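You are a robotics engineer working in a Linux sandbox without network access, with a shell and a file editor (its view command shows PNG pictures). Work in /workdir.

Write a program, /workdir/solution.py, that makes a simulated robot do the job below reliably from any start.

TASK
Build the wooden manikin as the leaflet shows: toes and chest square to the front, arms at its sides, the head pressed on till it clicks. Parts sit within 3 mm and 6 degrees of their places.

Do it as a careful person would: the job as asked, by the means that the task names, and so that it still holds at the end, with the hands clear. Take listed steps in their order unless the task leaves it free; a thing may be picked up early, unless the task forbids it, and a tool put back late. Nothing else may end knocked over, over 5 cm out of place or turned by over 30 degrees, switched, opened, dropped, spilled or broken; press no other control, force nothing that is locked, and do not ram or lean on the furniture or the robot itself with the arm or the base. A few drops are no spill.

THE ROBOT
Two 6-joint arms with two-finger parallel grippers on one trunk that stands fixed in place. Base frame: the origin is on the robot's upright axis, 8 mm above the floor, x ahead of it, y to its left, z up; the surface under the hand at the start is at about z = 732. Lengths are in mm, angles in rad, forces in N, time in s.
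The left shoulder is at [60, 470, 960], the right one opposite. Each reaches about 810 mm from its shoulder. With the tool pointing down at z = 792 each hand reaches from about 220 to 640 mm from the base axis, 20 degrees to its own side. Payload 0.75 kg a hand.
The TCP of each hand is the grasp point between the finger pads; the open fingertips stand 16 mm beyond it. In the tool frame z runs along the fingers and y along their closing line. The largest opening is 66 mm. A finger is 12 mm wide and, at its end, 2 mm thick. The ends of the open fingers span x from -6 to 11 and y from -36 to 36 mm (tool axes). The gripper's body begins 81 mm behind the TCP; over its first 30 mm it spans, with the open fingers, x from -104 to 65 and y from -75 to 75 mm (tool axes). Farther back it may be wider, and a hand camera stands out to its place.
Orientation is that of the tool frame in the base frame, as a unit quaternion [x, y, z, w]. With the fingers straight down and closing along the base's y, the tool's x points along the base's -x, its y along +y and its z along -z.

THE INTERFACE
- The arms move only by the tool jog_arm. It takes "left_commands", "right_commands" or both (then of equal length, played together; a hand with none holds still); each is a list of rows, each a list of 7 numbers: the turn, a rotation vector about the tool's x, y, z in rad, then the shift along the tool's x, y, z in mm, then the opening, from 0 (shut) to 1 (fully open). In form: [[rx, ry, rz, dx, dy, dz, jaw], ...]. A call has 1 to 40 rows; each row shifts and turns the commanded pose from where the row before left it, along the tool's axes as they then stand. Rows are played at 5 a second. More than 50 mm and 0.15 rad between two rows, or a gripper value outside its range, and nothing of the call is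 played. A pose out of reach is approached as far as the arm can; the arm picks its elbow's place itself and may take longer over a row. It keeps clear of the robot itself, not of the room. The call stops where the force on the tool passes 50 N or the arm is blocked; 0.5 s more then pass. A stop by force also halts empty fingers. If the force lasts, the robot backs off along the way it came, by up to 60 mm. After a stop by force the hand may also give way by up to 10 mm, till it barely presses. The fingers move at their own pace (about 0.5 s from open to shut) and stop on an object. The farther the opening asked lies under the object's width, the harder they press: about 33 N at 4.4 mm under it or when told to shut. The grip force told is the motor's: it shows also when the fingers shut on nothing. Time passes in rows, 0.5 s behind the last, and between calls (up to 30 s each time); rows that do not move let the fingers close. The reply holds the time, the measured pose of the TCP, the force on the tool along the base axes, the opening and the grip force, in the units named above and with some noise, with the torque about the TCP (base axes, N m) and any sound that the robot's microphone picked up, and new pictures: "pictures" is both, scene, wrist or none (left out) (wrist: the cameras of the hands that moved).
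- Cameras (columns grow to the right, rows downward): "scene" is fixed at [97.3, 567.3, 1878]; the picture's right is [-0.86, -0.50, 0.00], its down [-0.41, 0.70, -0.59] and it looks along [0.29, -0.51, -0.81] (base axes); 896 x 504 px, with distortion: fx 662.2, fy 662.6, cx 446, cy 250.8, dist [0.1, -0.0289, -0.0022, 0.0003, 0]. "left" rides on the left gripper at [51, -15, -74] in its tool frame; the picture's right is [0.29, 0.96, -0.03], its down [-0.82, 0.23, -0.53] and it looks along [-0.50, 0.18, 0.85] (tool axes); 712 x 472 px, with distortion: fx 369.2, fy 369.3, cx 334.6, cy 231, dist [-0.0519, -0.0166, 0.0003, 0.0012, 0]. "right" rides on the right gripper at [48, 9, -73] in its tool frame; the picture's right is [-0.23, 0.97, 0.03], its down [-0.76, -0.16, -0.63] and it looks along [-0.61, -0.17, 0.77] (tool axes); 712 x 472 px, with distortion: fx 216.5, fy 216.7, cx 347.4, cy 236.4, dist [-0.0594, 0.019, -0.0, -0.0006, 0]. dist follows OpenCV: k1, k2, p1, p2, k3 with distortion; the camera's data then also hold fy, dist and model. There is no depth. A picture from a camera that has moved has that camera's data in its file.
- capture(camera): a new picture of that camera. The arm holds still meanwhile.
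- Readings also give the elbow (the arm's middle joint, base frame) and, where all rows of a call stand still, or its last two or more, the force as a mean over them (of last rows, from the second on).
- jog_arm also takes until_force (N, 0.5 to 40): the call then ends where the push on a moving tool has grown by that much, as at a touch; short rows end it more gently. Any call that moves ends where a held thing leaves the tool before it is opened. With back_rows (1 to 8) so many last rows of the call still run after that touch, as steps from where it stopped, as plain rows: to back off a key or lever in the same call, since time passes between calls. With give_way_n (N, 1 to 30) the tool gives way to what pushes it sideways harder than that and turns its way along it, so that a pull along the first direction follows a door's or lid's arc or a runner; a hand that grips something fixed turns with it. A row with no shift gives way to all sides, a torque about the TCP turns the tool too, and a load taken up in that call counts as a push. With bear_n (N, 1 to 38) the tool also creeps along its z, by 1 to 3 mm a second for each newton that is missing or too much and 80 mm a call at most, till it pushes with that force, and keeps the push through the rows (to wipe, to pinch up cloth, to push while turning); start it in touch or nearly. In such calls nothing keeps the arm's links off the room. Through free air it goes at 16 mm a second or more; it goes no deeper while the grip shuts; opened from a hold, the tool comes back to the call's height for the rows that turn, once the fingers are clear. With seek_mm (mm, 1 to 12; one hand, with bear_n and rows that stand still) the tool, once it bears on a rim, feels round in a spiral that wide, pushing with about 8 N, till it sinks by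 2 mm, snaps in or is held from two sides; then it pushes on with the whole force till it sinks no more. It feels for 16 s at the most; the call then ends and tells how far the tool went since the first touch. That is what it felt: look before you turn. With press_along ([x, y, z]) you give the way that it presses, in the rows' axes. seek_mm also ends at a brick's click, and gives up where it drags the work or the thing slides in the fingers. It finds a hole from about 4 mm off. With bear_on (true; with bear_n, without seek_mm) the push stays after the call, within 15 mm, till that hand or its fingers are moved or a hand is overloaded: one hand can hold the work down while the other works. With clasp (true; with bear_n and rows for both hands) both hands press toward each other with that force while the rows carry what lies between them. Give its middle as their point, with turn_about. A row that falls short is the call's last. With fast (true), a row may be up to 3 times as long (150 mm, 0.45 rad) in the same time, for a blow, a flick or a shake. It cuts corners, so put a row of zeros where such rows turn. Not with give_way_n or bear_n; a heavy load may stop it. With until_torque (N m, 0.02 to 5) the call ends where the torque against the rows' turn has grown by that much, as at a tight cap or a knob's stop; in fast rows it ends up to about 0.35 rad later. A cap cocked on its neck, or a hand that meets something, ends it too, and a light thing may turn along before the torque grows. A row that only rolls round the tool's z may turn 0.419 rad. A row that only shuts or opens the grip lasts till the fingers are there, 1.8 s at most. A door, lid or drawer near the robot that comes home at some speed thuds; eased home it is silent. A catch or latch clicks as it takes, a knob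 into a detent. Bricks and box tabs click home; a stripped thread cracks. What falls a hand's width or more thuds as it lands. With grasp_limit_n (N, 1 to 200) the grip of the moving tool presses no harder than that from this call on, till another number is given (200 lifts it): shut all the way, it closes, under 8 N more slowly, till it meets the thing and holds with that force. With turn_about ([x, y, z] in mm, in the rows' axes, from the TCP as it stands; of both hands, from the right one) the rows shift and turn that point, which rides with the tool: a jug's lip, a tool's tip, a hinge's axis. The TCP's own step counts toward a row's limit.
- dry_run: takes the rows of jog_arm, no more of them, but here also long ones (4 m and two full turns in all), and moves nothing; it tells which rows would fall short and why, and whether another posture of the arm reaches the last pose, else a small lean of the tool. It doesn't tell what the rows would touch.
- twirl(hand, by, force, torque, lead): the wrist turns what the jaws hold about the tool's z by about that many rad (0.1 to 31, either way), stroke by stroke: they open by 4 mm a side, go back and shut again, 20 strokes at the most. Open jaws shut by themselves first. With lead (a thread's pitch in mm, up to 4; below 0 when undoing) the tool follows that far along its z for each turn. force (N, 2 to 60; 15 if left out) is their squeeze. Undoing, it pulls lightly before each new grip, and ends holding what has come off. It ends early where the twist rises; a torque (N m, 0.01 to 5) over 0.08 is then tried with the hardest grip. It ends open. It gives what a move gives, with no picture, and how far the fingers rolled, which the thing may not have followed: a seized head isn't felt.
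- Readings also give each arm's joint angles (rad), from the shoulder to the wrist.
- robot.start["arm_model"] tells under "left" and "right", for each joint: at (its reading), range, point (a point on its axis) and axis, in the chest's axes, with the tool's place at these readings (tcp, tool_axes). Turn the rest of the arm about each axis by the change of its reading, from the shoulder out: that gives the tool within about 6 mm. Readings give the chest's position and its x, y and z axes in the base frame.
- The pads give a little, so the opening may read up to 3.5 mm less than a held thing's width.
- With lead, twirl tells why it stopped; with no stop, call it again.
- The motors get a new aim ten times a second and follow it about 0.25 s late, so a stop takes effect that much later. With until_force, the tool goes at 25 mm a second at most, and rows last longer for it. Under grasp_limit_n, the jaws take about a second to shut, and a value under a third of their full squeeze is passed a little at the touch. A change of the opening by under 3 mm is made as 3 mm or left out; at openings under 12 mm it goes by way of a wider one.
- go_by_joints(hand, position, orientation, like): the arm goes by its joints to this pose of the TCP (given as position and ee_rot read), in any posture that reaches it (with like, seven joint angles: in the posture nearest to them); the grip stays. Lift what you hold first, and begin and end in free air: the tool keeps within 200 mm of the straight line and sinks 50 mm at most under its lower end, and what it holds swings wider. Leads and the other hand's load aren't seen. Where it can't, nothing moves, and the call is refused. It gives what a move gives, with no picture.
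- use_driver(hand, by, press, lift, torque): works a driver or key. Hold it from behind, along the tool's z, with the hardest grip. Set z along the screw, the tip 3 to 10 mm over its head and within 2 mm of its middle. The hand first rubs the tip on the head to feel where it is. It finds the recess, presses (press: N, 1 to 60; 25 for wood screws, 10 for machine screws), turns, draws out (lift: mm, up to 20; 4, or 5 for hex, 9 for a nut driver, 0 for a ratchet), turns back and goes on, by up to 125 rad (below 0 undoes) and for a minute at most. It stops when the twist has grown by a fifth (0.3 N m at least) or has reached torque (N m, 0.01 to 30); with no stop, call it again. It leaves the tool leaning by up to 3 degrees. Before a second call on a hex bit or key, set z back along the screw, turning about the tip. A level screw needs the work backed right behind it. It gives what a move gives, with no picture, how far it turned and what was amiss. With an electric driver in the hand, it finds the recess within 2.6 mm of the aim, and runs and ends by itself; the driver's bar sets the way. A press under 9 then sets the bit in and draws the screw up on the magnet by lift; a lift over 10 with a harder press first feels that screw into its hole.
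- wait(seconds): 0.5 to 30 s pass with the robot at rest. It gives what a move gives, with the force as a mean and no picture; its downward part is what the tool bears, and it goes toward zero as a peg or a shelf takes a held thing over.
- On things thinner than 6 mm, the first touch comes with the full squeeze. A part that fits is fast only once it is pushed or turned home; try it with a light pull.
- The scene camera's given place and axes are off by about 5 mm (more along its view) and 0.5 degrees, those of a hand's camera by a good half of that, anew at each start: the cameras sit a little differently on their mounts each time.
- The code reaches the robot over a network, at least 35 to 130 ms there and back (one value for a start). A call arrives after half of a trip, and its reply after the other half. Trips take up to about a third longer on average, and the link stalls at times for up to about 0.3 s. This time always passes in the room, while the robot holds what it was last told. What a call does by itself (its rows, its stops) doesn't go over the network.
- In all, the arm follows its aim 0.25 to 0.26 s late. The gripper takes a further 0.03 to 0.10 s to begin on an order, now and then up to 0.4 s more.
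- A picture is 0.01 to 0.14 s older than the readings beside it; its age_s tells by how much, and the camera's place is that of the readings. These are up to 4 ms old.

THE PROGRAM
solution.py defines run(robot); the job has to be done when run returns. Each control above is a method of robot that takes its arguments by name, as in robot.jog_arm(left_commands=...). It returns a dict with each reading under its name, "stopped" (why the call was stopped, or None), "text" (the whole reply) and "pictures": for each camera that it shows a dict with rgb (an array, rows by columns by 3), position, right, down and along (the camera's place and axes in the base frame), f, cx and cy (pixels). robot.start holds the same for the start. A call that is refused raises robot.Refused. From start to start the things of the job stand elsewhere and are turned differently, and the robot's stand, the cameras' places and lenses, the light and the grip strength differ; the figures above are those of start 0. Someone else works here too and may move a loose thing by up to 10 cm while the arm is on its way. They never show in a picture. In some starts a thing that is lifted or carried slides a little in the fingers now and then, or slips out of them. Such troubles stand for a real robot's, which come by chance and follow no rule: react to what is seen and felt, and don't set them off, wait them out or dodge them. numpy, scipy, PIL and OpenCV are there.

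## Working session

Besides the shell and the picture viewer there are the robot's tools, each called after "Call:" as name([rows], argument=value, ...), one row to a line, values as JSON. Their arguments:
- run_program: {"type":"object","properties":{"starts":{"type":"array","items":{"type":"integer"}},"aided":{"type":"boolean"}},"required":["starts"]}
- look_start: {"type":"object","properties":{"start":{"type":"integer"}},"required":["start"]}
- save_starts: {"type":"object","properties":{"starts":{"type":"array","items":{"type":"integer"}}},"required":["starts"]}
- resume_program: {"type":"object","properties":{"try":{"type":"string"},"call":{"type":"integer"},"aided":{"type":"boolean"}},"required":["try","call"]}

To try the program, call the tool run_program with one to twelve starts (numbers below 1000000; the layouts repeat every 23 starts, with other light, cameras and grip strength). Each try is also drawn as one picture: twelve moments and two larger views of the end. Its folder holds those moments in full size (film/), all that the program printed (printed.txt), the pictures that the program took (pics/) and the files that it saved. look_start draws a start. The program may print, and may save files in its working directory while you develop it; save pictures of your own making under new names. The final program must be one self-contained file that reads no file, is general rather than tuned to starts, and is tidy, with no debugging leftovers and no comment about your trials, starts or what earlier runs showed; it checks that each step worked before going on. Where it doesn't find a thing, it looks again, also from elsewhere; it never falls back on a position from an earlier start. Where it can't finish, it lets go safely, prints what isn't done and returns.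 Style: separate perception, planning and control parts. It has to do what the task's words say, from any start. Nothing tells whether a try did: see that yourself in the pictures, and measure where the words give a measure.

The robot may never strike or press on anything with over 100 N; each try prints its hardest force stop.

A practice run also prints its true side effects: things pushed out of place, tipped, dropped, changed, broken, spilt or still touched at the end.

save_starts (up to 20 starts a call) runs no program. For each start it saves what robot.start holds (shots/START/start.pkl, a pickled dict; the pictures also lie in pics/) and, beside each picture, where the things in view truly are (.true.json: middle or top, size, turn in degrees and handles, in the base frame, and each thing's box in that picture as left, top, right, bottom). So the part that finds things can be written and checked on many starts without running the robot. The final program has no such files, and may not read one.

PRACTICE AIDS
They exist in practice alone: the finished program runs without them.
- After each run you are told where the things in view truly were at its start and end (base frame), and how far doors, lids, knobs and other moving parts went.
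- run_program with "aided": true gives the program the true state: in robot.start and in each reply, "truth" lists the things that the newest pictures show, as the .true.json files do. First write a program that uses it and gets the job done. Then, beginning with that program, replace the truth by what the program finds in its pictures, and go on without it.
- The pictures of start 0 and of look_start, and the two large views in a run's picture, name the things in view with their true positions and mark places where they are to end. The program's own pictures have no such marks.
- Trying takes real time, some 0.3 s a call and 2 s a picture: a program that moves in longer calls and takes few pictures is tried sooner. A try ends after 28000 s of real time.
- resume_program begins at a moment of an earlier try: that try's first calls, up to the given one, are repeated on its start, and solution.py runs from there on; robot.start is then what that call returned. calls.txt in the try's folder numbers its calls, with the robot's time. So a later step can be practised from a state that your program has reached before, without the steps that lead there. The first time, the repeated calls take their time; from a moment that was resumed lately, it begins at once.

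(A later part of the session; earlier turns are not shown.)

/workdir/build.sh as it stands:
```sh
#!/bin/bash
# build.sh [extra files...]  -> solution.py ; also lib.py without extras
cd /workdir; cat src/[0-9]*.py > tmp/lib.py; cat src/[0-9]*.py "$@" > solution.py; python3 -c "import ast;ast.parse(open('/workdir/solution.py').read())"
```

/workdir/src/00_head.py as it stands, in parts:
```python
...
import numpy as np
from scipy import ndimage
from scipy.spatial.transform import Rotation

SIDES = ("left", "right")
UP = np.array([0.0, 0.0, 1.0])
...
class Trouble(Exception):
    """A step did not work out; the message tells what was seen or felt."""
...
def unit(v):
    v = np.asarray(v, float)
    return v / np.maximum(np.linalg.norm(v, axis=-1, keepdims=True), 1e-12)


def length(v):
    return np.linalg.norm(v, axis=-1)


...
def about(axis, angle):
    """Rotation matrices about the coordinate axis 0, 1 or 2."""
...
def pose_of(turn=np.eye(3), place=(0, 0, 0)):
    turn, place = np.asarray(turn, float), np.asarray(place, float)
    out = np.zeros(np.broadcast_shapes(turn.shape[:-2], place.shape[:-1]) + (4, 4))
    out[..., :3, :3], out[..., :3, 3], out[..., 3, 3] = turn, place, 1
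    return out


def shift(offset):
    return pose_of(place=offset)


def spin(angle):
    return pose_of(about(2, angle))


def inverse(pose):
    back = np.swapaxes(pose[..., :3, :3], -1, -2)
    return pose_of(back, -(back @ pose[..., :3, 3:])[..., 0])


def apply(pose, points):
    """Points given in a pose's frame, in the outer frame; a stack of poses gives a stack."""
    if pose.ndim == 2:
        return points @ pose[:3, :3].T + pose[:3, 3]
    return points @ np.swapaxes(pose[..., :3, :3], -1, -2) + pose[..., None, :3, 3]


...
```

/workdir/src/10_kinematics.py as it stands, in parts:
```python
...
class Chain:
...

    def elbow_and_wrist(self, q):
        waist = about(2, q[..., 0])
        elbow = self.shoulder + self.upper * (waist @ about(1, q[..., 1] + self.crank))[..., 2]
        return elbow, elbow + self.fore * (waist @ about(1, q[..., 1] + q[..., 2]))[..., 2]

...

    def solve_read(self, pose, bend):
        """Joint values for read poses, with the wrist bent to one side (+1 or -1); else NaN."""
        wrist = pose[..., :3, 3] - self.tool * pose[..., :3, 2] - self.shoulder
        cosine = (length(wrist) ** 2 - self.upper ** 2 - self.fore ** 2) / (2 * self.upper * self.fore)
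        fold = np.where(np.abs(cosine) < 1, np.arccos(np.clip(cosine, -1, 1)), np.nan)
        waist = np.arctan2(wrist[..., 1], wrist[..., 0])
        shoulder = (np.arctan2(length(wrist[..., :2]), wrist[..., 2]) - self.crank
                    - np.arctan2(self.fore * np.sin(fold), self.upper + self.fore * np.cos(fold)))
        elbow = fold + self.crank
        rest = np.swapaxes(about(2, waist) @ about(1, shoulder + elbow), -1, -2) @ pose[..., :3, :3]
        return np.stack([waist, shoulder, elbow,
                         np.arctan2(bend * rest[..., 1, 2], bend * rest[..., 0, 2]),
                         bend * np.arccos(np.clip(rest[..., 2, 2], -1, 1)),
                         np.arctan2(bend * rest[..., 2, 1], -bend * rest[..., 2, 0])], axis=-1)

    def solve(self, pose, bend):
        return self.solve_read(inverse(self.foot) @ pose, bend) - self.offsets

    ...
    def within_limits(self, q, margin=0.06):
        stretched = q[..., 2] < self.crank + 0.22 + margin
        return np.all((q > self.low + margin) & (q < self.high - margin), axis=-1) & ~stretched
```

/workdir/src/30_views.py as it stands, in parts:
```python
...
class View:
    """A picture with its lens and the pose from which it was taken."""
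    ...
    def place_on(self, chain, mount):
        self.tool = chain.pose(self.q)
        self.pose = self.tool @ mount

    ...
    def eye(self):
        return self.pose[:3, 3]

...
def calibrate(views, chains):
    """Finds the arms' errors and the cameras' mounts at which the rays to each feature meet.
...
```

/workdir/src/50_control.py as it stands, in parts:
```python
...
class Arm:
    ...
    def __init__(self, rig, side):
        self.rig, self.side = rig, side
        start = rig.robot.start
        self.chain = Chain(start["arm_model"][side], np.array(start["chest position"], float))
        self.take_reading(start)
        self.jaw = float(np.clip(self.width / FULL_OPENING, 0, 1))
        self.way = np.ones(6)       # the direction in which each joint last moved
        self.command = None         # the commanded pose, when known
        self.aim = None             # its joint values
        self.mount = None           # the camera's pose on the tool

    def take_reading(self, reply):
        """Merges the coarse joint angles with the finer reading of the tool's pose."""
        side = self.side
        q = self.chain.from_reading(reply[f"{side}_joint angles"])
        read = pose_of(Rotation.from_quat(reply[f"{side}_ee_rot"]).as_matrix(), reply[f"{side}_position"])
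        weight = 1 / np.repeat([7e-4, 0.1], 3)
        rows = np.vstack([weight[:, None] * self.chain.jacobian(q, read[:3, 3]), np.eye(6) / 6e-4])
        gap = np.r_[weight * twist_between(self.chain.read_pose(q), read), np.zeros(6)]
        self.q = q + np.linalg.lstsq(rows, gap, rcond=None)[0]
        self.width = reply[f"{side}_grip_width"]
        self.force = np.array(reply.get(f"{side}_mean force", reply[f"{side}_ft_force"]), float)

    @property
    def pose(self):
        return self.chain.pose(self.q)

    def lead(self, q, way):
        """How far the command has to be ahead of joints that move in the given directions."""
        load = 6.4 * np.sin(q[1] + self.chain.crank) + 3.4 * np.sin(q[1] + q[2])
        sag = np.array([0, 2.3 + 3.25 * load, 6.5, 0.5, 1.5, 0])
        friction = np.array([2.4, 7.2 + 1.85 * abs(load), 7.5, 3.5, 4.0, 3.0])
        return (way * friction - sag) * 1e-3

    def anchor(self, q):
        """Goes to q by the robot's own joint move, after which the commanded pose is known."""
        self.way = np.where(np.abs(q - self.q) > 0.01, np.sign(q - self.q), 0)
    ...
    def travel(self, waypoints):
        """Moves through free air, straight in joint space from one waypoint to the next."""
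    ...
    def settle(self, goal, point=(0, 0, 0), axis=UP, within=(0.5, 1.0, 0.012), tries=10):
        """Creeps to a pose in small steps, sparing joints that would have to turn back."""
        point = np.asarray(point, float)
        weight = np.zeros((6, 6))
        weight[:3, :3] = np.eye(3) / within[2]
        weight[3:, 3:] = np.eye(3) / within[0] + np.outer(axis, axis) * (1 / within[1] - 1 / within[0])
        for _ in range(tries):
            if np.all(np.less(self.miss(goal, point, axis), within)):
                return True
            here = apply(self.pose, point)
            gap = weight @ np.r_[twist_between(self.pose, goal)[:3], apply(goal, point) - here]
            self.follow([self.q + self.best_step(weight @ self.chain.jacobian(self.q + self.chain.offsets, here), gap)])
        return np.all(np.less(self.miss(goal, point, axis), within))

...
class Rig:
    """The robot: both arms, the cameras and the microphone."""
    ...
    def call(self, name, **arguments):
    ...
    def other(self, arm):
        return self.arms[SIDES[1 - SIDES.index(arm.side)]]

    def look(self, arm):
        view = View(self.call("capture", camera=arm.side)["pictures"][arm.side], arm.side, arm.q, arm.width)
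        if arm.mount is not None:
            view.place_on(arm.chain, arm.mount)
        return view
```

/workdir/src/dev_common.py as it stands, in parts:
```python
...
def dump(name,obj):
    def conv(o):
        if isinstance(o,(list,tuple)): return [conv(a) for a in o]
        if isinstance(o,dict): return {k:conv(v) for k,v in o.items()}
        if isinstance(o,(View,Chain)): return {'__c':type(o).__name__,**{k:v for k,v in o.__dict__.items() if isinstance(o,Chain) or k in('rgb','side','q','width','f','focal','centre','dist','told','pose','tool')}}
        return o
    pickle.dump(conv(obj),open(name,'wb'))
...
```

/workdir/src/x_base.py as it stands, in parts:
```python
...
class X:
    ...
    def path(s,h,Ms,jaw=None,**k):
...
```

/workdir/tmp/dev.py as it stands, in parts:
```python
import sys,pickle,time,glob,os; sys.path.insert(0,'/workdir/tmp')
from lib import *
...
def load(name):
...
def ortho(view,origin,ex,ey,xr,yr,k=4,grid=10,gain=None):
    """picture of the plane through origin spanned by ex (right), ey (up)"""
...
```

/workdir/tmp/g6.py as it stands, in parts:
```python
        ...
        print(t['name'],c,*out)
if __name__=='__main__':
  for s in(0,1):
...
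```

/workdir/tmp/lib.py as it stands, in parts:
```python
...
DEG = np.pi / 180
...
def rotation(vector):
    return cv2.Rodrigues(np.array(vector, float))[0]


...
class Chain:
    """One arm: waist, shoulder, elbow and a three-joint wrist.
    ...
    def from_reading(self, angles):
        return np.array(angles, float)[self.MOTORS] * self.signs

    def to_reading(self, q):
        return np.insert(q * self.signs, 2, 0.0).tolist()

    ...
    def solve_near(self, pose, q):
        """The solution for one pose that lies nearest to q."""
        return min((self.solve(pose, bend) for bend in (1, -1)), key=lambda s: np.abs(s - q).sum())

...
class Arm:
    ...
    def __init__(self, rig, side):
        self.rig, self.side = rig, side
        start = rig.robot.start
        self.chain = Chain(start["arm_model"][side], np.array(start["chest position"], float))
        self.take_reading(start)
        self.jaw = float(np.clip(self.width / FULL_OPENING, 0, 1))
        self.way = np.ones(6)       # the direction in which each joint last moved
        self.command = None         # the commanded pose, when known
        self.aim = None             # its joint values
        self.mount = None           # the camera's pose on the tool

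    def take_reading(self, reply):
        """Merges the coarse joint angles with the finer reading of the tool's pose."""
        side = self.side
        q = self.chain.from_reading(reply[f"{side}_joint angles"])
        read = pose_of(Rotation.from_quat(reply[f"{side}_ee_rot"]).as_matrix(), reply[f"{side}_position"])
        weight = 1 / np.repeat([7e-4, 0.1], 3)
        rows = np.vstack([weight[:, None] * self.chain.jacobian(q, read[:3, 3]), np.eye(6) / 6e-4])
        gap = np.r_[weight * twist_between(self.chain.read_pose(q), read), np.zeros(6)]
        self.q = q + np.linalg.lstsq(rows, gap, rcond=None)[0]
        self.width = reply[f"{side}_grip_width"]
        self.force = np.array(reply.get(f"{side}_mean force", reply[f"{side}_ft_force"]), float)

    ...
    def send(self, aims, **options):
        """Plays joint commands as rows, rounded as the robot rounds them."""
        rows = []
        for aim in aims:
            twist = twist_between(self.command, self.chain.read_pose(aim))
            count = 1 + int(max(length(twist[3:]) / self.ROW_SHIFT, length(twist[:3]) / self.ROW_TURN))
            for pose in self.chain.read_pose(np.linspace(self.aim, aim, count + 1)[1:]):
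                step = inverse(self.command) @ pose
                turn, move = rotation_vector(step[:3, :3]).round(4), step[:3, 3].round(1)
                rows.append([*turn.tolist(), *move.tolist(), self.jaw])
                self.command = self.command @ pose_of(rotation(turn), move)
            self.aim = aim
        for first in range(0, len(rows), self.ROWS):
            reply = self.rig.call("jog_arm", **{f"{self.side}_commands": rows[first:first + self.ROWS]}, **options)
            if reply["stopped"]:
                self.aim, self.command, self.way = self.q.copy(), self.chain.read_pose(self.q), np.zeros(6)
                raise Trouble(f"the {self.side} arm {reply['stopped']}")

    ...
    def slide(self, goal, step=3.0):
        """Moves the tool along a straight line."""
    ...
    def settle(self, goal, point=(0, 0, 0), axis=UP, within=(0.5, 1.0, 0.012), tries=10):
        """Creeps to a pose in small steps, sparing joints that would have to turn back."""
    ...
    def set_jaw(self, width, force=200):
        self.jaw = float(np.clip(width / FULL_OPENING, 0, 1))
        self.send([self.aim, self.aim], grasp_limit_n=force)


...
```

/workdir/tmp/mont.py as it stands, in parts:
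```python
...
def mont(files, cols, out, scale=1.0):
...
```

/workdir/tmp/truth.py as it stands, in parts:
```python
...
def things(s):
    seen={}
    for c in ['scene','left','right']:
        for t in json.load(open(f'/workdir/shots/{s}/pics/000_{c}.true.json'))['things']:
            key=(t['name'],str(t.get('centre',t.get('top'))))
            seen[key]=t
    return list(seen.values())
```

```bash
cd /workdir && python3 - <<'E'
s=open('src/00_head.py').read()
s=s.replace("from scipy import ndimage\n","from scipy import ndimage\nfrom scipy.optimize import linear_sum_assignment\nfrom scipy.spatial import ConvexHull, cKDTree\n")
s=s.replace('''def inverse(pose):''','''def pointing(azimuth, pitch, roll):
    """Tool poses that point along an azimuth and down by a pitch; at roll 0 the camera is below."""
    return pose_of(about(2, azimuth) @ about(1, np.pi / 2 + np.asarray(pitch)) @ about(2, roll))


def combinations_of(*values):
    return [column.ravel() for column in np.meshgrid(*values, indexing="ij")]


def full_turn(count):
    return np.arange(count) * 2 * np.pi / count


def inverse(pose):''')
open('src/00_head.py','w').write(s)
s=open('src/10_kinematics.py').read()
old=s[s.index('    def elbow_and_wrist'):s.index('    def solve_read')]
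new='''    def read_frames(self, q):
        """Upper arm, forearm and tool; each link reaches along its frame's z."""
        waist = about(2, q[..., 0])
        upper, fore = waist @ about(1, q[..., 1] + self.crank), waist @ about(1, q[..., 1] + q[..., 2])
        tool = fore @ about(2, q[..., 3]) @ about(1, q[..., 4]) @ about(2, q[..., 5])
        elbow = self.shoulder + self.upper * upper[..., 2]
        tcp = elbow + self.fore * fore[..., 2] + self.tool * tool[..., 2]
        return pose_of(upper, self.shoulder), pose_of(fore, elbow), pose_of(tool, tcp)

    def frames(self, q):
        return [self.foot @ frame for frame in self.read_frames(q + self.offsets)]

    def read_pose(self, q):
        return self.read_frames(q)[2]

    def pose(self, q):
        return self.foot @ self.read_pose(q + self.offsets)

    def jacobian(self, q, point=(0, 0, 0)):
        """Turn of the tool and shift of a point in the tool's frame, for each joint (6 x 6)."""
        _, fore, tool = self.read_frames(q)
        wrist = apply(fore, UP * self.fore)
        axes = np.array([UP, fore[:3, 1], fore[:3, 1], fore[:3, 2], (fore @ spin(q[3]))[:3, 1], tool[:3, 2]])
        pivots = np.array([self.shoulder, self.shoulder, fore[:3, 3], wrist, wrist, wrist])
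        return np.vstack([axes.T, np.cross(axes, apply(tool, np.asarray(point)) - pivots).T])

'''
s=s.replace(old,new)
open('src/10_kinematics.py','w').write(s)
s=open('src/50_control.py').read()
s=s.replace("self.chain.jacobian(q, read[:3, 3])","self.chain.jacobian(q)").replace("self.chain.jacobian(self.q + self.chain.offsets, here)","self.chain.jacobian(self.q + self.chain.offsets, point)")
s=s.replace('''        self.mount = None           # the camera's pose on the tool
''','''        self.mount = inverse(self.pose) @ View(start["pictures"][side], side).told
        self.load = []              # solids of the held part, in the tool's frame
''')
s=s.replace('''        view = View(self.call("capture", camera=arm.side)["pictures"][arm.side], arm.side, arm.q, arm.width)
        if arm.mount is not None:
            view.place_on(arm.chain, arm.mount)
''','''        self.call("wait", seconds=0.5)
        view = View(self.call("capture", camera=arm.side)["pictures"][arm.side], arm.side, arm.q, arm.width)
        view.place_on(arm.chain, arm.mount)
''')
open('src/50_control.py','w').write(s)
E
cat > src/20_shapes.py <<'E'
# ======================================================================================
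# Shapes
# ======================================================================================

class Solid:
    """A convex body."""

    def __init__(self, corners):
        hull = ConvexHull(corners)
        self.corners, self.triangles = hull.points[hull.vertices], hull.points[hull.simplices]
        planes = np.unique(hull.equations.round(4), axis=0)
        self.normals, self.levels = planes[:, :3], planes[:, 3]
        self.middle = (self.corners.min(axis=0) + self.corners.max(axis=0)) / 2
        self.radius = length(self.corners - self.middle).max()

    def distance(self, points):
        """How far points are outside; near edges it tells a little less than the truth."""
        return (points @ self.normals.T + self.levels).max(axis=-1)

    def hides(self, eye, points, margin):
        """Which points lie in or behind the body, grown by a margin, as seen from the eye."""
        rays = points - eye
        near = length(np.cross(unit(rays), self.middle - eye)) < self.radius + 2 * abs(margin)
        if near.any():
            slope = rays[near] @ self.normals.T + 1e-12
            crossing = (margin - self.normals @ eye - self.levels) / slope
            enters = np.where(slope < 0, crossing, 0).max(axis=1, initial=0)
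            near[near] = enters < np.where(slope > 0, crossing, 1).min(axis=1, initial=1)
        return near

    def skin(self, spacing):
        """Points all over the surface."""
        points = [self.corners]
        for a, b, c in self.triangles:
            steps = np.linspace(0, 1, 2 + int(1.5 * length([a - b, b - c, c - a]).max() / spacing))
            u, v = combinations_of(steps, steps)
            points.append((a + np.outer(u, b - a) + np.outer(v, c - a))[u + v < 1.001])
        return thinned(np.concatenate(points), spacing)


def thinned(points, spacing):
    return points[np.unique(np.floor(points / spacing) @ [1, 1e4, 1e8], return_index=True)[1]]


def block(x, y, z):
    return Solid(np.array(list(itertools.product(x, y, z)), float))


FULL_OPENING = 66.0
FINGER_SECTIONS = [((-1.5, 9.5), (0, 2), 15.5), ((-25, 21), (1.5, 21.5), -40),
                   ((-34, 25), (2, 24), -58), ((-25, 18), (2, 24), -85)]
PALM = [block((-36, 32), (-75, 75), (-135, -70)), block((-115, -30), (-26, 26), (-140, -85)),
        block((-45, 45), (-45, 45), (-235, -135))]
LINK = [block((-45, 45), (-45, 45), (z, z + 120)) for z in (-50, 70, 190)]


@functools.lru_cache(maxsize=None)
def fingers(width):
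    return [Solid(np.array([(x, side * (width / 2 + y), z) for xs, ys, z in FINGER_SECTIONS for x in xs for y in ys]))
            for side in (1, -1)]


@functools.lru_cache(maxsize=None)
def camera_housing(x, y, z):
    return block((20, x + 16), (y - 14, y + 14), (z - 24, z + 10))


def hand_back(mount):
    """The hand without its fingers, in the tool's frame."""
    return PALM + [camera_housing(*mount[:3, 3].round())]


E
cat > src/40_planning.py <<'E'
# ======================================================================================
# Planning: free space
# ======================================================================================

class Room:
    """What an arm has to keep clear of: points on things, and the table's height."""
    PLENTY = 30.0

    def __init__(self, points, floor):
        self.points, self.floor, self.tree = points, floor, cKDTree(points)

    def clearance(self, solids, poses, least=-np.inf):
        """The smallest gap of solids at a row of poses; the search ends once it is under least."""
        poses, gap = poses.reshape(-1, 4, 4), self.PLENTY
        for solid in solids:
            gap = min(gap, apply(poses, solid.corners)[..., 2].min() - self.floor)
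            middles = cKDTree(apply(poses, solid.middle[None])[:, 0])
            pairs = middles.sparse_distance_matrix(self.tree, solid.radius + max(gap, 0), output_type="ndarray")
            for index in np.unique(pairs["i"]):
                near = self.points[pairs["j"][pairs["i"] == index]]
                gap = min(gap, solid.distance((near - poses[index, :3, 3]) @ poses[index, :3, :3]).min())
                if gap < least:
                    break
            if gap < least:
                break
        return gap

    def arm_clearance(self, arm, path, front, least=-np.inf):
        """The smallest gap of an arm, with the given solids in front of its hand, along a joint path."""
        upper, fore, tool = arm.chain.frames(path)
        gap = self.clearance(front + hand_back(arm.mount), tool, least)
        return gap if gap < least else min(gap, self.clearance(LINK, np.array([upper, fore]), least))


@functools.lru_cache(maxsize=None)
def coarse_skin(solid):
    return solid.skin(8.0 if solid.radius < 70 else 15.0)


def arm_points(arm):
    upper, fore, tool = arm.chain.frames(arm.q)
    return np.concatenate([apply(pose, coarse_skin(solid))
                           for pose, solids in ((upper, LINK), (fore, LINK), (tool, arm.front + hand_back(arm.mount)))
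                           for solid in solids])


def joint_line(start, end):
    return np.linspace(start, end, 2 + int(np.abs(end - start) @ [700, 700, 500, 200, 250, 110] / 25))


def find_route(arm, goal, room):
    """Joint waypoints from where the arm is to the goal, going over or round what is in the way."""
    ends = np.array([arm.q, goal])
    margin = min(25.0, 0.9 * room.arm_clearance(arm, ends, arm.front) - 1)

    def free(a, b):
        return room.arm_clearance(arm, joint_line(a, b), arm.front, margin) >= margin

    if free(*ends):
        return [goal]
    chance = np.random.default_rng(0)
    for attempt in range(200):
        lift = 0.12 * (1 + attempt % 6)
        vias = ends + lift * np.array([0, -1, 0.4 * (attempt // 6 % 3), 0, 0, 0])
        vias += chance.normal(0, 0.5 * lift, vias.shape) * (attempt >= 18)
        vias = np.clip(vias, arm.chain.low + 0.07, arm.chain.high - 0.07)
        if arm.chain.within_limits(vias).all() and free(arm.q, vias[0]) and free(vias[1], goal) and free(*vias):
            return [*vias, goal]
    raise Trouble(f"the {arm.side} arm finds no free way")


def rest_posture(arm):
    return arm.chain.solve_read(shift(arm.chain.shoulder + [270, 0, 120]) @ pointing(0, 1.4, 0), 1)


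def easy_postures(arm, poses):
    """Joint values for those poses that the arm reaches without strain, and the poses' numbers."""
    q = np.concatenate([arm.chain.solve(poses, bend) for bend in (1, -1)])
    easy = arm.chain.within_limits(q, 0.12) & (np.abs(q[:, 4]) > 0.2) & (np.abs(q[:, 3]) < 1.9)
    return q[easy], np.nonzero(easy)[0] % len(poses)


def shortest_tour(start, postures):
    tour, left = [start], list(postures)
    while left:
        tour.append(left.pop(int(np.argmin(np.abs(left - tour[-1]) @ [2, 2, 2, 1, 1, 1]))))
    return tour[1:]


def survey_postures(arm, targets, room, chance):
    """One posture for each target that looks at it from well above, all as unlike as can be."""
    chosen, count = [], 300
    for target in targets:
        azimuth = np.arctan2(*(target - arm.chain.shoulder)[1::-1]) + chance.uniform(-1.5, 1.5, count)
        poses = (shift(target) @ pointing(azimuth, chance.uniform(0.6, 1.6, count), chance.uniform(-3, 3, count))
                 @ shift(np.outer(chance.uniform(220, 380, count), [0.2, 0, -1])))
        q, _ = easy_postures(arm, poses[poses[:, 0, 3] > 180])
        if chosen:
            q = q[np.argsort(-length((q[:, None] - chosen) * [3, 2, 2, 1, 2, 0.5]).min(axis=1))]
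        chosen += itertools.islice((one for one in q if room.arm_clearance(arm, one, arm.front, 29) > 29), 1)
    return shortest_tour(arm.q, chosen)


E
python3 - <<'E'
s=open('/workdir/src/50_control.py').read()
s=s.replace('''    def lead(self''','''    @property
    def front(self):
        """The fingers and what they hold, in the tool's frame."""
        return fingers(round(self.width)) + self.load

    def lead(self''')
open('/workdir/src/50_control.py','w').write(s)
E
cat > src/e10.py <<'E'
def go(rig,arm,q,pts,floor):
    for w in find_route(arm,q,Room(np.r_[pts,arm_points(rig.other(arm))],floor)):
        try: arm.anchor(w)
        except Trouble as e: print(e);arm.anchor(arm.q);arm.travel([w])
def run(robot):
    rig=Rig(robot);views=[];chance=np.random.default_rng(0);t0=time.time()
    wall=block((680,700),(-500,400),(900,1030)).skin(20)
    for arm in rig.arms.values(): arm.anchor(rest_posture(arm))
    for arm in rig.arms.values():
        T=np.array(combinations_of([370,490,610],np.linspace(-330,170,6),[750])).T
        for q in survey_postures(arm,T,Room(np.r_[wall,arm_points(rig.other(arm))],925),chance):
            go(rig,arm,q,wall,925);views.append(rig.look(arm))
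        go(rig,arm,rest_posture(arm),wall,925)
    m,L=calibrate(views,{h:a.chain for h,a in rig.arms.items()})
    for h in SIDES: rig.arms[h].mount=m[h]
    dump('survey.pkl',(views,L,{h:(a.chain,a.mount) for h,a in rig.arms.items()}));print(len(views),round(time.time()-t0),round(time.process_time()))
E
./build.sh src/dev_common.py src/e10.py; python3 - <<'E'
import pickle,glob
for s in sorted(int(p.split('/')[-1]) for p in glob.glob('/workdir/shots/*')):
    st=pickle.load(open(f'/workdir/shots/{s}/start.pkl','rb'));print(s,[int(st['pictures'][h]['f']) for h in('left','right')],end='; ')
E
df -h /workdir | tail -1
```

```text
0 [369, 216]; 1 [300, 230]; 2 [211, 214]; 3 [212, 315]; 4 [185, 190]; 5 [211, 198]; 6 [248, 217]; 7 [177, 255]; 8 [207, 259]; 9 [205, 234]; 10 [249, 249]; 11 [217, 236]; 12 [192, 185]; 13 [235, 209]; 14 [209, 200]; 15 [261, 235]; 16 [242, 223]; 17 [226, 219]; 18 [247, 314]; 19 [225, 229]; 20 [225, 193]; 21 [222, 181]; 22 [299, 218]; 23 [273, 222]; 24 [223, 231]; 25 [208, 259]; 36 [220, 240]; 37 [282, 206]; 38 [207, 323]; 39 [198, 203]; 46 [211, 221]; 47 [212, 243]; 48 [220, 264]; 60 [227, 214]; 100014 [341, 228]; /dev/vda        252G  2.8G   79G   4% /
```

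Call:
run_program(starts=[0])

```text
start 0: the program crashed; ended at 4 s after 2 calls; force stops 0; side effects: none; picture: runs/018_start0/film.png
truly, at the start (base frame, mm): manikin plinth middle [421.0, -61.0, 818.0], turned -104.0 degrees; manikin shin middle [391.0, 151.0, 761.0], turned -43.0 degrees; manikin thigh middle [598.0, 37.0, 772.0], turned 158.0 degrees; manikin shin middle [454.0, -206.0, 771.0], turned 115.0 degrees; manikin thigh middle [604.0, -185.0, 772.0], turned 153.0 degrees; hip block middle [536.0, 5.0, 798.0], turned 74.0 degrees; waist ball middle [519.0, 92.0, 750.0], turned -75.0 degrees; chest block middle [532.0, 179.0, 767.0], turned -41.0 degrees; manikin arm middle [636.0, 127.0, 811.0], turned -99.0 degrees; manikin arm middle [552.0, -270.0, 811.0], turned -99.0 degrees; manikin head middle [558.0, -166.0, 765.0], turned 160.0 degrees; manikin board middle [511.0, -72.0, 802.0], turned -99.0 degrees
truly, at the end (base frame, mm): manikin plinth middle [421.0, -61.0, 818.0], turned -104.0 degrees; manikin shin middle [391.0, 151.0, 761.0], turned -43.0 degrees; manikin thigh middle [598.0, 37.0, 772.0], turned 158.0 degrees; manikin shin middle [454.0, -206.0, 771.0], turned 115.0 degrees; manikin thigh middle [604.0, -185.0, 772.0], turned 153.0 degrees; hip block middle [536.0, 5.0, 798.0], turned 74.0 degrees; waist ball middle [519.0, 92.0, 750.0], turned -75.0 degrees; chest block middle [532.0, 179.0, 767.0], turned -41.0 degrees; manikin arm middle [636.0, 127.0, 811.0], turned -99.0 degrees; manikin arm middle [552.0, -270.0, 811.0], turned -99.0 degrees; manikin head middle [558.0, -166.0, 765.0], turned 160.0 degrees; teal t-shirt middle [627.0, -512.0, 769.0], its own corners (two of the hem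, then the upper outer ends) [[566.0, -509.0, 738.0], [620.0, -509.0, 738.0], [652.0, -615.0, 737.0], [584.0, -430.0, 738.0]], the middle of its top edge [710.0, -529.0, 740.0], 19% lying open; shirt basket middle [623.0, -523.0, 762.0], turned -95.0 degrees
Traceback (most recent call last):
  File "solution.py", line 794, in run
    go(rig,arm,rest_posture(arm),wall,925)
    ~~^^^^^^^^^^^^^^^^^^^^^^^^^^^^^^^^^^^^
  File "solution.py", line 783, in go
    for w in find_route(arm,q,Room(np.r_[pts,arm_points(rig.other(arm))],floor)):
             ~~~~~~~~~~^^^^^^^^^^^^^^^^^^^^^^^^^^^^^^^^^^^^^^^^^^^^^^^^^^^^^^^^^
  File "solution.py", line 526, in find_route
    raise Trouble(f"the {arm.side} arm finds no free way")
<run_path>.Trouble: the left arm finds no free way
```

```bash
cd /workdir && python3 - <<'E'
s=open('src/40_planning.py').read()
s=s.replace('''            gap = min(gap, apply(poses, solid.corners)[..., 2].min() - self.floor)
''','''            if solid not in LINK:
                gap = min(gap, apply(poses, solid.corners)[..., 2].min() - self.floor)
''')
open('src/40_planning.py','w').write(s)
E
cat > tmp/fake.py <<'E'
import pickle,numpy as np,sys,runpy
sys.path.insert(0,'/workdir/tmp')
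import lib
from scipy.spatial.transform import Rotation
class Fake:
    class Refused(Exception): pass
    def __init__(s,n):
        s.start=pickle.load(open(f'/workdir/shots/{n}/start.pkl','rb'));s.calls=0;s.pics=0
        s.ch={h:lib.Chain(s.start['arm_model'][h],np.array(s.start['chest position'])) for h in lib.SIDES}
        s.q={h:s.ch[h].from_reading(s.start[h+'_joint angles']) for h in lib.SIDES};s.w={h:66. for h in lib.SIDES}
    def reply(s):
        s.calls+=1;r=dict(stopped=None,text='',time_s=0)
        for h in lib.SIDES:
            P=s.ch[h].read_pose(s.q[h]);r.update({h+'_position':P[:3,3],h+'_ee_rot':Rotation.from_matrix(P[:3,:3]).as_quat(),h+'_joint angles':s.ch[h].to_reading(s.q[h]),h+'_grip_width':s.w[h],h+'_ft_force':[0,0,0]})
        return r
    def go_by_joints(s,hand,like,**k): s.q[hand]=s.ch[hand].from_reading(like);return s.reply()
    def wait(s,**k): return s.reply()
    def capture(s,camera): s.pics+=1;return dict(pictures=s.start['pictures'])
    def jog_arm(s,**k):
        for h in lib.SIDES:
            for row in k.get(h+'_commands',[]):
                s.q[h]=s.ch[h].solve_near(s.ch[h].read_pose(s.q[h])@lib.pose_of(lib.rotation(row[:3]),row[3:6]),s.q[h]);s.w[h]=max(row[6]*66,16)
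        return s.reply()
if __name__=='__main__':
    g=runpy.run_path('/workdir/solution.py');G=g['run'].__globals__
    G['calibrate']=lambda views,chains:({h:lib.inverse(next(v for v in views if v.side==h).tool)@next(v for v in views if v.side==h).pose for h in chains},np.zeros((0,3)))
    G['dump']=lambda *a:0
    r=Fake(int(sys.argv[1]));g['run'](r);print(r.calls,r.pics)
E
./build.sh src/dev_common.py src/e10.py; cd tmp; time python3 fake.py 0
```

```text
35 0 1
82 35
real	0m0.430s
user	0m0.572s
sys	0m0.043s
```

```bash
cd /workdir && cat >> src/e10.py <<'E'
    import sys;sys.path.insert(0,'/workdir/tmp');from truth import things
    T=[t for t in things(0) if 'size' in t and 'centre' in t and 'board' not in t['name']];off=np.array([4.3,-5,3.5]);floor=747
    def tp(t): return shift(t['centre']+off)@spin(t.get('turn_deg',t.get('turn',0))*DEG)
    def pts(skip=None): return np.concatenate([block((690,700),(-400,250),(740,1030)).skin(15)]+[apply(tp(t),block(*[(-a/2,a/2) for a in t['size']]).skin(6)) for t in T if t is not skip])
    data=[];done=set()
    for t in sorted(T,key=lambda t:t['centre'][1]):
        n=t['name'].replace('manikin ','').split()[0]
        if n in done: continue
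        done.add(n);c=t['centre']+off
        for dz in {'plinth':[-55,55],'hip':[-35,35],'arm':[-25,35]}.get(n,[0]):
          for arm in rig.arms.values():
            room=Room(np.r_[pts(),arm_points(rig.other(arm))],floor);Q=[]
            for az in full_turn(9):
                a,p,r,d=combinations_of([az],np.arange(.3,1.3,.1),[0],[25 if arm.side=='right' else 50])
                q,i=easy_postures(arm,shift(c+UP*dz)@pointing(a,p,r)@shift(np.outer(d,[0,0,-1])));q=q[np.argsort(i)]
                Q+=itertools.islice((o for o in q if room.arm_clearance(arm,o,arm.front,17)>17),1)
            for q in Q and shortest_tour(arm.q,Q)+[rest_posture(arm)]:
                try: go(rig,arm,q,pts(),floor);data.append((n,dz,c+UP*dz,rig.look(arm),None))
                except Trouble as e: print(e)
            if Q: data.pop()
        dump('data.pkl',data)
    done=set(['plinth'])
    for t in sorted(T,key=lambda t:t['centre'][1]):
        n=t['name'].replace('manikin ','').split()[0]
        if n in done: continue
        done.add(n);P=tp(t)@shift({'hip':[0,0,-38],'arm':[6,0,42],'waist':[0,0,9],'shin':[0,-11,16],'thigh':[0,0,18]}.get(n,[0,0,10]))
        arm=rig.arms['left' if n=='chest' else 'right'];obs=rig.other(arm);room=Room(np.r_[pts(t),arm_points(obs)],floor)
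        a,p,r=combinations_of({'hip':[0,np.pi],'chest':[0,np.pi],'arm':[0,np.pi],'shin':[1.57,-1.57]}.get(n,full_turn(12)),[1.1,1.25,.95,1.4,.8,.65,.5],[0,np.pi])
        G=P@pointing(a,p,r)@shift([-3,0,-2]);q,i=easy_postures(arm,G)
        ok=[(o,G[k]) for o,k in zip(q,i) if o[4]>0 and room.arm_clearance(arm,o,fingers(50))>0 and len(easy_postures(arm,(shift(UP*90)@G[k])[None])[0])]
        if not ok: print('no grasp',n);continue
        q,G=min(ok,key=lambda e:abs(e[0][3])+.3*abs(e[0][5])+e[1][2,2]);U=shift(UP*90)@G;qu=arm.chain.solve_near(U,q)
        try:
            go(rig,arm,qu,pts(),floor);arm.set_jaw(50);arm.slide(shift(UP*8)@G,6);arm.slide(G);arm.settle(G,within=(.8,1,.02));data.append((n,'pre',P[:3,3],rig.look(arm),arm.pose))
            arm.set_jaw(0,15);data.append((n,'shut',P[:3,3],rig.look(arm),arm.pose));arm.slide(U,5);print(n,arm.width,q)
            H=inverse(G)@tp(t);cen=np.array([400,-20,1030])
            for az,pit in(((1.0,np.arcsin(-G[2,2])),(1.0,np.arcsin(-G[2,2])-1.1))):
                S=shift(cen)@pointing(az*(1 if arm.side=='right' else -1),pit,0 if G[2,0]<0 else np.pi);qq,_=easy_postures(arm,S[None])
                if not len(qq): continue
                go(rig,arm,qq[np.argmin(abs(qq[:,3]))],pts(t),floor+130);c=apply(arm.pose@H,np.array([0,0,{'hip':-45,'arm':45}.get(n,-8.)]))
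                room=Room(np.r_[pts(t),arm_points(arm)],floor)
                for a2,p2 in((-1.9,.1),(-1.3,0),(-.6,0),(-1.5,-.3)):
                    qq,_=easy_postures(obs,(shift(c)@pointing(a2*(1 if arm.side=='right' else -1),p2,0)@shift([0,0,-65]))[None])
                    if len(qq) and room.arm_clearance(obs,qq[0],obs.front)>12: go(rig,obs,qq[0],pts(t),floor);data.append((n,'held',c,rig.look(obs),arm.pose@H))
                go(rig,obs,rest_posture(obs),pts(t),floor)
            go(rig,arm,qu+[0,-.3,0,0,0,0],pts(t),floor);arm.anchor(qu);arm.slide(shift(UP*8)@G,6);arm.settle(shift(UP*6)@G);arm.slide(shift(UP)@G);arm.set_jaw(50);arm.slide(U,6);arm.set_jaw(66)
            go(rig,arm,rest_posture(arm),pts(),floor)
        except Trouble as e: print(n,e)
        dump('data.pkl',data)
E
python3 -c "
import sys;sys.path.insert(0,'tmp');from truth import things;print(things(0)[1])"; ./build.sh src/dev_common.py src/e10.py; cd tmp; time python3 fake.py 0
```

```text
{'name': 'manikin shin', 'centre': [391.0, 151.0, 761.0], 'size': [17.0, 40.0, 57.0], 'yaw': -43.0, 'tilt': 0, 'foot_top_z': [732.0, 790.0], 'box': [573, 96, 633, 138]}
35 0 1
arm 16 [ 0.39  0.65  1.28 -0.07  1.05  0.42]
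shin 16 [0.49 0.59 1.65 0.21 0.83 1.92]
thigh 16 [ 0.47  0.92  1.02  0.02  0.88 -0.07]
head 16 [ 0.57  0.95  0.99 -0.1   1.06  0.61]
no grasp hip
no grasp waist
chest 16 [-0.59  0.85  1.17  0.11  0.98 -0.64]
365 86
real	0m2.331s
user	0m2.500s
sys	0m0.036s
```

```bash
cd /workdir && sed -i "s/t.get('turn_deg',t.get('turn',0))/t['yaw']/; s/'shin':\[0,-11,16\]/'shin':[0,11,16]/; s/'left' if n=='chest' else/'left' if n in('chest','hip','waist') else/" src/e10.py && ./build.sh src/dev_common.py src/e10.py; cd tmp; python3 fake.py 0 | tail -4
```

```text
no grasp hip
waist 16 [-0.69  1.03  0.89 -0.02  1.06  0.11]
chest 16 [-0.55  0.84  1.2  -0.04  0.93  0.19]
405 89
```

Call:
run_program(starts=[0])

```text
start 0: the program ran to its end; ended at 501 s after 377 calls; force stops 0; side effects: mk head is still touched; picture: runs/019_start0/film.png
truly, at the start (base frame, mm): manikin plinth middle [421.0, -61.0, 818.0], turned -104.0 degrees; manikin shin middle [391.0, 151.0, 761.0], turned -43.0 degrees; manikin thigh middle [598.0, 37.0, 772.0], turned 158.0 degrees; manikin shin middle [454.0, -206.0, 771.0], turned 115.0 degrees; manikin thigh middle [604.0, -185.0, 772.0], turned 153.0 degrees; hip block middle [536.0, 5.0, 798.0], turned 74.0 degrees; waist ball middle [519.0, 92.0, 750.0], turned -75.0 degrees; chest block middle [532.0, 179.0, 767.0], turned -41.0 degrees; manikin arm middle [636.0, 127.0, 811.0], turned -99.0 degrees; manikin arm middle [552.0, -270.0, 811.0], turned -99.0 degrees; manikin head middle [558.0, -166.0, 765.0], turned 160.0 degrees; manikin board middle [511.0, -72.0, 802.0], turned -99.0 degrees
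truly, at the end (base frame, mm): manikin plinth middle [421.0, -61.0, 818.0], turned -104.0 degrees; manikin shin middle [391.0, 151.0, 761.0], turned -43.0 degrees; manikin thigh middle [598.0, 37.0, 772.0], turned 158.0 degrees; manikin shin middle [608.0, -156.0, 751.0], turned 58.0 degrees; manikin thigh middle [620.0, -217.0, 752.0], turned -155.0 degrees; hip block middle [536.0, 5.0, 798.0], turned 74.0 degrees; waist ball middle [520.0, 89.0, 750.0], turned -76.0 degrees; chest block middle [531.0, 179.0, 767.0], turned -41.0 degrees; manikin arm middle [636.0, 128.0, 811.0], turned -98.0 degrees; manikin arm middle [554.0, -267.0, 750.0], turned -21.0 degrees; manikin head middle [557.0, -165.0, 856.0], turned 160.0 degrees; manikin board middle [511.0, -72.0, 802.0], turned -99.0 degrees; manikin leaflet middle [802.0, -135.0, 865.0], turned -96.0 degrees; teal t-shirt middle [627.0, -512.0, 769.0], its own corners (two of the hem, then the upper outer ends) [[566.0, -509.0, 738.0], [620.0, -509.0, 738.0], [652.0, -615.0, 737.0], [584.0, -430.0, 738.0]], the middle of its top edge [710.0, -529.0, 740.0], 19% lying open; shirt basket middle [623.0, -523.0, 762.0], turned -95.0 degrees
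go_by_joints was refused: it found no way there; nothing moved
35 111 4
arm 11.8 [ 0.39  0.8   1.01 -0.02  1.44 -0.92]
go_by_joints was refused: it found no way there; nothing moved
go_by_joints was refused: it found no way there; nothing moved
shin 16.0 [0.57 0.48 1.89 0.02 0.47 0.29]
shin the right arm finds no free way
thigh 0.0 [ 0.43  0.92  1.03  0.17  0.89 -0.1 ]
head 24.6 [0.52 0.93 1.03 0.05 1.03 0.46]
head the right arm finds no free way
no grasp hip
waist 20.8 [-0.67  1.02  0.91 -0.03  1.08  0.21]
chest 26.2 [-0.53  0.84  1.22 -0.05  0.96  0.3 ]
```

```bash
cd /workdir/tmp && cat >> dev.py <<'E'
def facing(v,c,half=(35,35),k=4,grid=10,up=UP,gain=None):
    a=unit(c-v.eye);ex=unit(np.cross(a,up));return ortho(v,c,ex,np.cross(ex,a),(-half[0],half[0]),(-half[1],half[1]),k,grid,gain)
def label(im,t): cv2.putText(im,str(t),(2,im.shape[0]-4),0,.4,(0,0,255));return im
E
cat > p1.py <<'E'
from dev import *
D=load('../runs/019_start0/data.pkl')
print([(i,d[0],d[1]) for i,d in enumerate(D) if i==0 or D[i-1][:2]!=d[:2]])
mont([label(facing(d[3],d[2],(32,38),2.1,0),f'{i}{d[3].side[0]}') for i,d in enumerate(D) if d[1] not in('pre',)],10,'m1.png')
E
python3 p1.py
```

```text
[(0, 'arm', -25), (3, 'arm', 35), (8, 'shin', 0), (9, 'chest', 0), (10, 'arm', 'pre'), (11, 'arm', 'shut'), (12, 'arm', 'held'), (16, 'shin', 'pre'), (17, 'shin', 'shut'), (18, 'thigh', 'pre'), (19, 'thigh', 'shut'), (20, 'thigh', 'held'), (28, 'head', 'pre'), (29, 'head', 'shut'), (30, 'waist', 'pre'), (31, 'waist', 'shut'), (32, 'chest', 'pre'), (33, 'chest', 'shut')]
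```

View /workdir/tmp/m1.png

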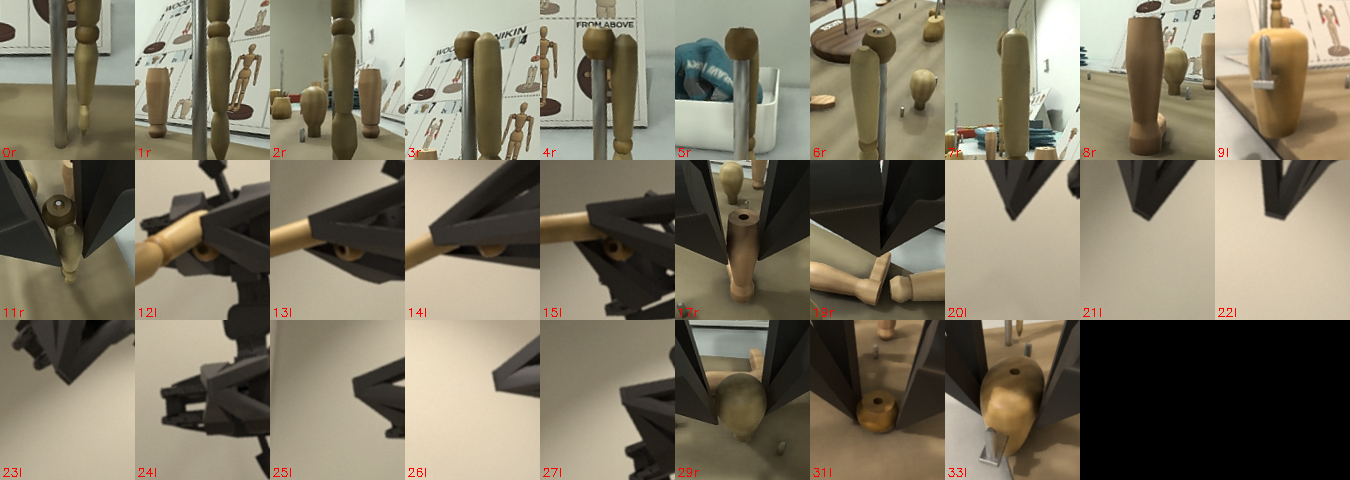

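```bash
cd /workdir/tmp && cat > p1.py <<'E'
from dev import *
D=load('../runs/019_start0/data.pkl');off=np.array([4.3,-5,3.5]);ims=[]
for i,c in[(4,D[4][2]),(0,D[0][2]),(8,D[8][2]),(2,off+[604,-185,772]),(2,off+[558,-166,765]),(9,D[9][2]),(19,D[19][2]+[0,8,-3]),(32,D[32][2]),(31,D[31][2]),(11,D[11][2])]:
    ims.append(label(facing(D[i][3],c,(22,34),6,5,gain=.75),i))
mont(ims,5,'m1.png')
E
python3 p1.py
```

```text
(no output)
```

View /workdir/tmp/m1.png

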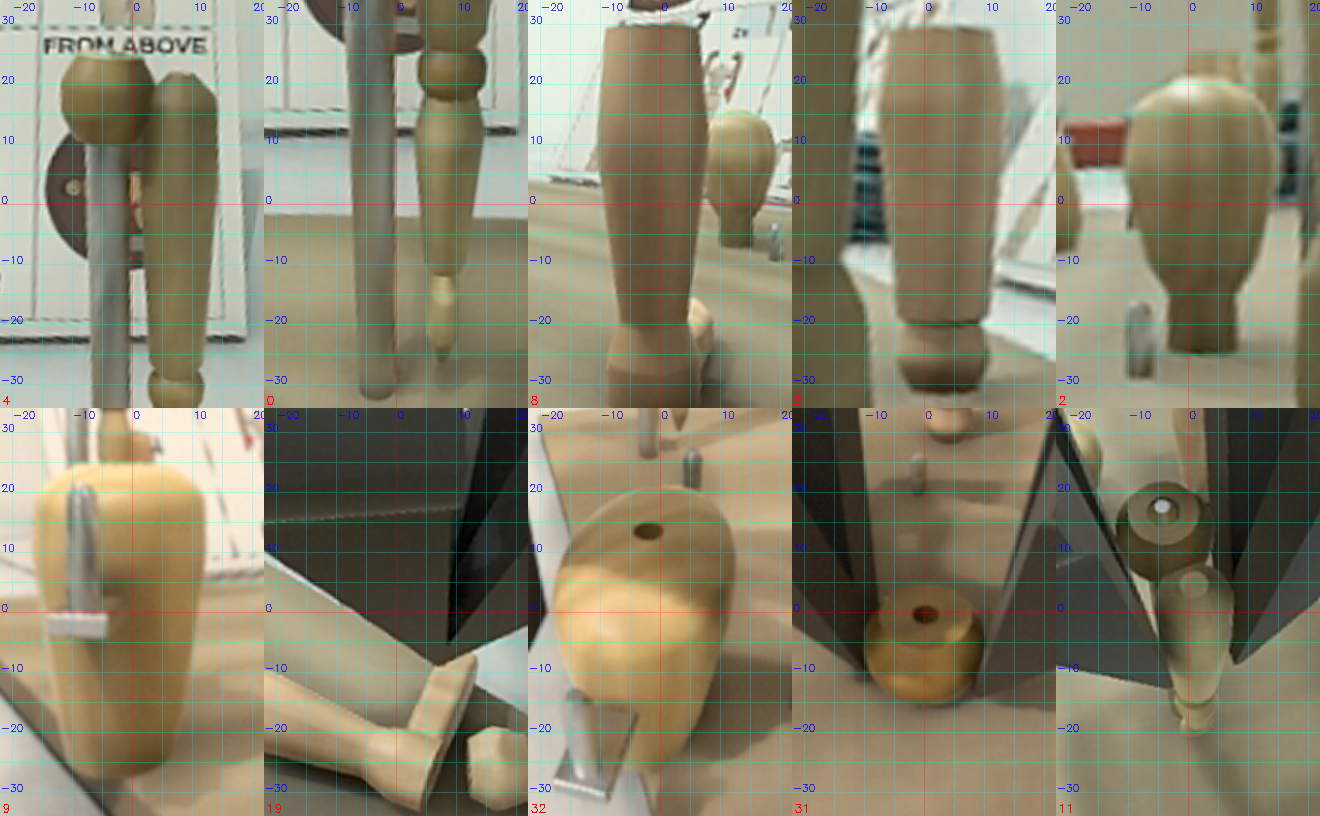

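```bash
cd /workdir && python3 - <<'E'
s=open('src/e10.py').read()
s=s[:s.index("    def pts(skip")]+'''    def skin(t):
        x,y,z=np.array(t['size'])/2
        if 'plinth' in t['name']: return np.r_[block((-x,x),(-y,y),(-z,15-z)).skin(6),block((-14,14),(-2,2),(-z,z)).skin(4)]
        if 'hip' in t['name']: return np.r_[block((-x,x),(-y,y),(-z,32-z)).skin(6),block((-2,2),(-2,2),(-z,z)).skin(4)]
        return block((-x,x),(-y,y),(-z,z)).skin(6)
    for t in T: t['pts']=apply(tp(t),skin(t))
    wall=block((690,700),(-400,250),(740,1030)).skin(15)
    def pts(skip=None): return np.concatenate([wall]+[t['pts'] for t in T if t is not skip])
    data=[];done=set();name=lambda t:t['name'].replace('manikin ','').split()[0]
    for t in sorted(T,key=lambda t:t['centre'][1]):
        n=name(t);c=t['centre']+off
        for dz in {'plinth':[-45,60],'hip':[40]}.get(n,[]):
          for arm in rig.arms.values():
            room=Room(np.r_[pts(),arm_points(rig.other(arm))],floor);Q=[]
            for az in full_turn(7):
                a,p,r,d=combinations_of([az],np.arange(.3,1.3,.1),[0],[(40 if arm.side=='right' else 50)+70*(dz<0)])
                q,i=easy_postures(arm,shift(c+UP*dz)@pointing(a,p,r)@shift(np.outer(d,[0,0,-1])));q=q[np.argsort(i)]
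                Q+=itertools.islice((o for o in q if room.arm_clearance(arm,o,arm.front,14)>14),1)
            for q in Q and shortest_tour(arm.q,Q)+[rest_posture(arm)]:
                try: go(rig,arm,q,pts(),floor);data.append((n,dz,c+UP*dz,rig.look(arm),tp(t)))
                except Trouble as e: print(e)
            if Q: data.pop()
    done=set(['plinth'])
    for t in sorted(T,key=lambda t:t['centre'][1]):
        n=name(t)
        if n in done: continue
        done.add(n);P=tp(t)@shift({'hip':[0,0,20],'arm':[6,0,30],'waist':[0,0,9],'shin':[0,11,24],'thigh':[0,0,24],'chest':[0,0,18]}.get(n,[0,0,14]))
        arm=rig.arms['left' if n in('chest','waist') else 'right'];obs=rig.other(arm);room=Room(np.r_[pts(t),arm_points(obs)],floor);sg=1 if arm.side=='right' else -1
        a,p,r=combinations_of({'chest':[0,np.pi],'arm':[0,np.pi],'shin':[1.57,-1.57]}.get(n,full_turn(12)),[1.1,1.25,.95,1.4,.8,.65,.5],[0,np.pi])
        G=P@pointing(a,p,r)@shift([-3,0,-2]);q,i=easy_postures(arm,G)
        ok=[(o,G[k]) for o,k in zip(q,i) if o[4]>0 and room.arm_clearance(arm,o,fingers(50))>0 and len(easy_postures(arm,(shift(UP*90)@G[k])[None])[0])]
        if not ok: print('no grasp',n);continue
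        q,G=min(ok,key=lambda e:abs(e[0][3])+.3*abs(e[0][5])+e[1][2,2]);U=shift(UP*90)@G;qu=arm.chain.solve_near(U,q)
        try:
            go(rig,arm,qu,pts(),floor);arm.set_jaw(50);arm.slide(shift(UP*8)@G,6);arm.slide(G);arm.settle(G,within=(.8,1,.02))
            arm.set_jaw(0,15);G=arm.pose;H=inverse(G)@tp(t);data.append((n,'shut',P[:3,3],rig.look(arm),arm.pose@H));arm.slide(U,5);print(n,arm.width)
            cen=np.array([370,0,1010]);loc=apply(H,np.array([0,0,{'hip':-38,'arm':45}.get(n,0.)]))
            a,p,r=combinations_of(sg*np.arange(.2,2,.1),np.arange(-.3,1.3,.1),np.arange(-3,3,.1));S=shift(cen)@pointing(a,p,r)@shift(-loc);qq,i=easy_postures(arm,S);S=S[i]@H
            qo=easy_postures(obs,(shift(cen)@pointing(-sg*1.3,0,0)@shift([0,0,-85]))[None])[0][0];eye=(obs.chain.pose(qo)@obs.mount)[:3,3]
            arm.load=[Solid(apply(H@inverse(tp(t)),t['pts']))]
            for d in([1,0,0],[-1,0,0],[0,1,0],[0,-1,0],[0,0,-1]):
                k=np.argmax(S[:,:3,:3]@d@unit(eye-cen))
                if S[k,:3,:3]@d@unit(eye-cen)<.8: continue
                go(rig,arm,qq[k],pts(t),floor);go(rig,obs,qo,pts(t),floor);data.append((n,'held',cen,rig.look(obs),arm.pose@H));obs.anchor(qo+[.5*sg,0,0,0,0,0])
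            go(rig,obs,rest_posture(obs),pts(t),floor)
            go(rig,arm,qu,pts(t),floor);data.append((n,'back',P[:3,3]+90*UP,rig.look(arm),arm.pose@H));arm.load=[]
            arm.slide(shift(UP*22)@G,6)
            for z in(18,14,10,6,3,1): arm.slide(shift(UP*z)@G);arm.settle(shift(UP*z)@G)
            arm.set_jaw(50);arm.slide(U,6);arm.set_jaw(66)
            go(rig,arm,rest_posture(arm),pts(),floor)
        except Trouble as e: print(n,e);break
        finally: dump('data.pkl',data)
'''
open('src/e10.py','w').write(s)
E
./build.sh src/dev_common.py src/e10.py; cd tmp; python3 fake.py 0
```

```text
35 0 1
arm 16
shin 16
thigh 16
head 16
hip 16
waist 16
chest 16
777 110
```

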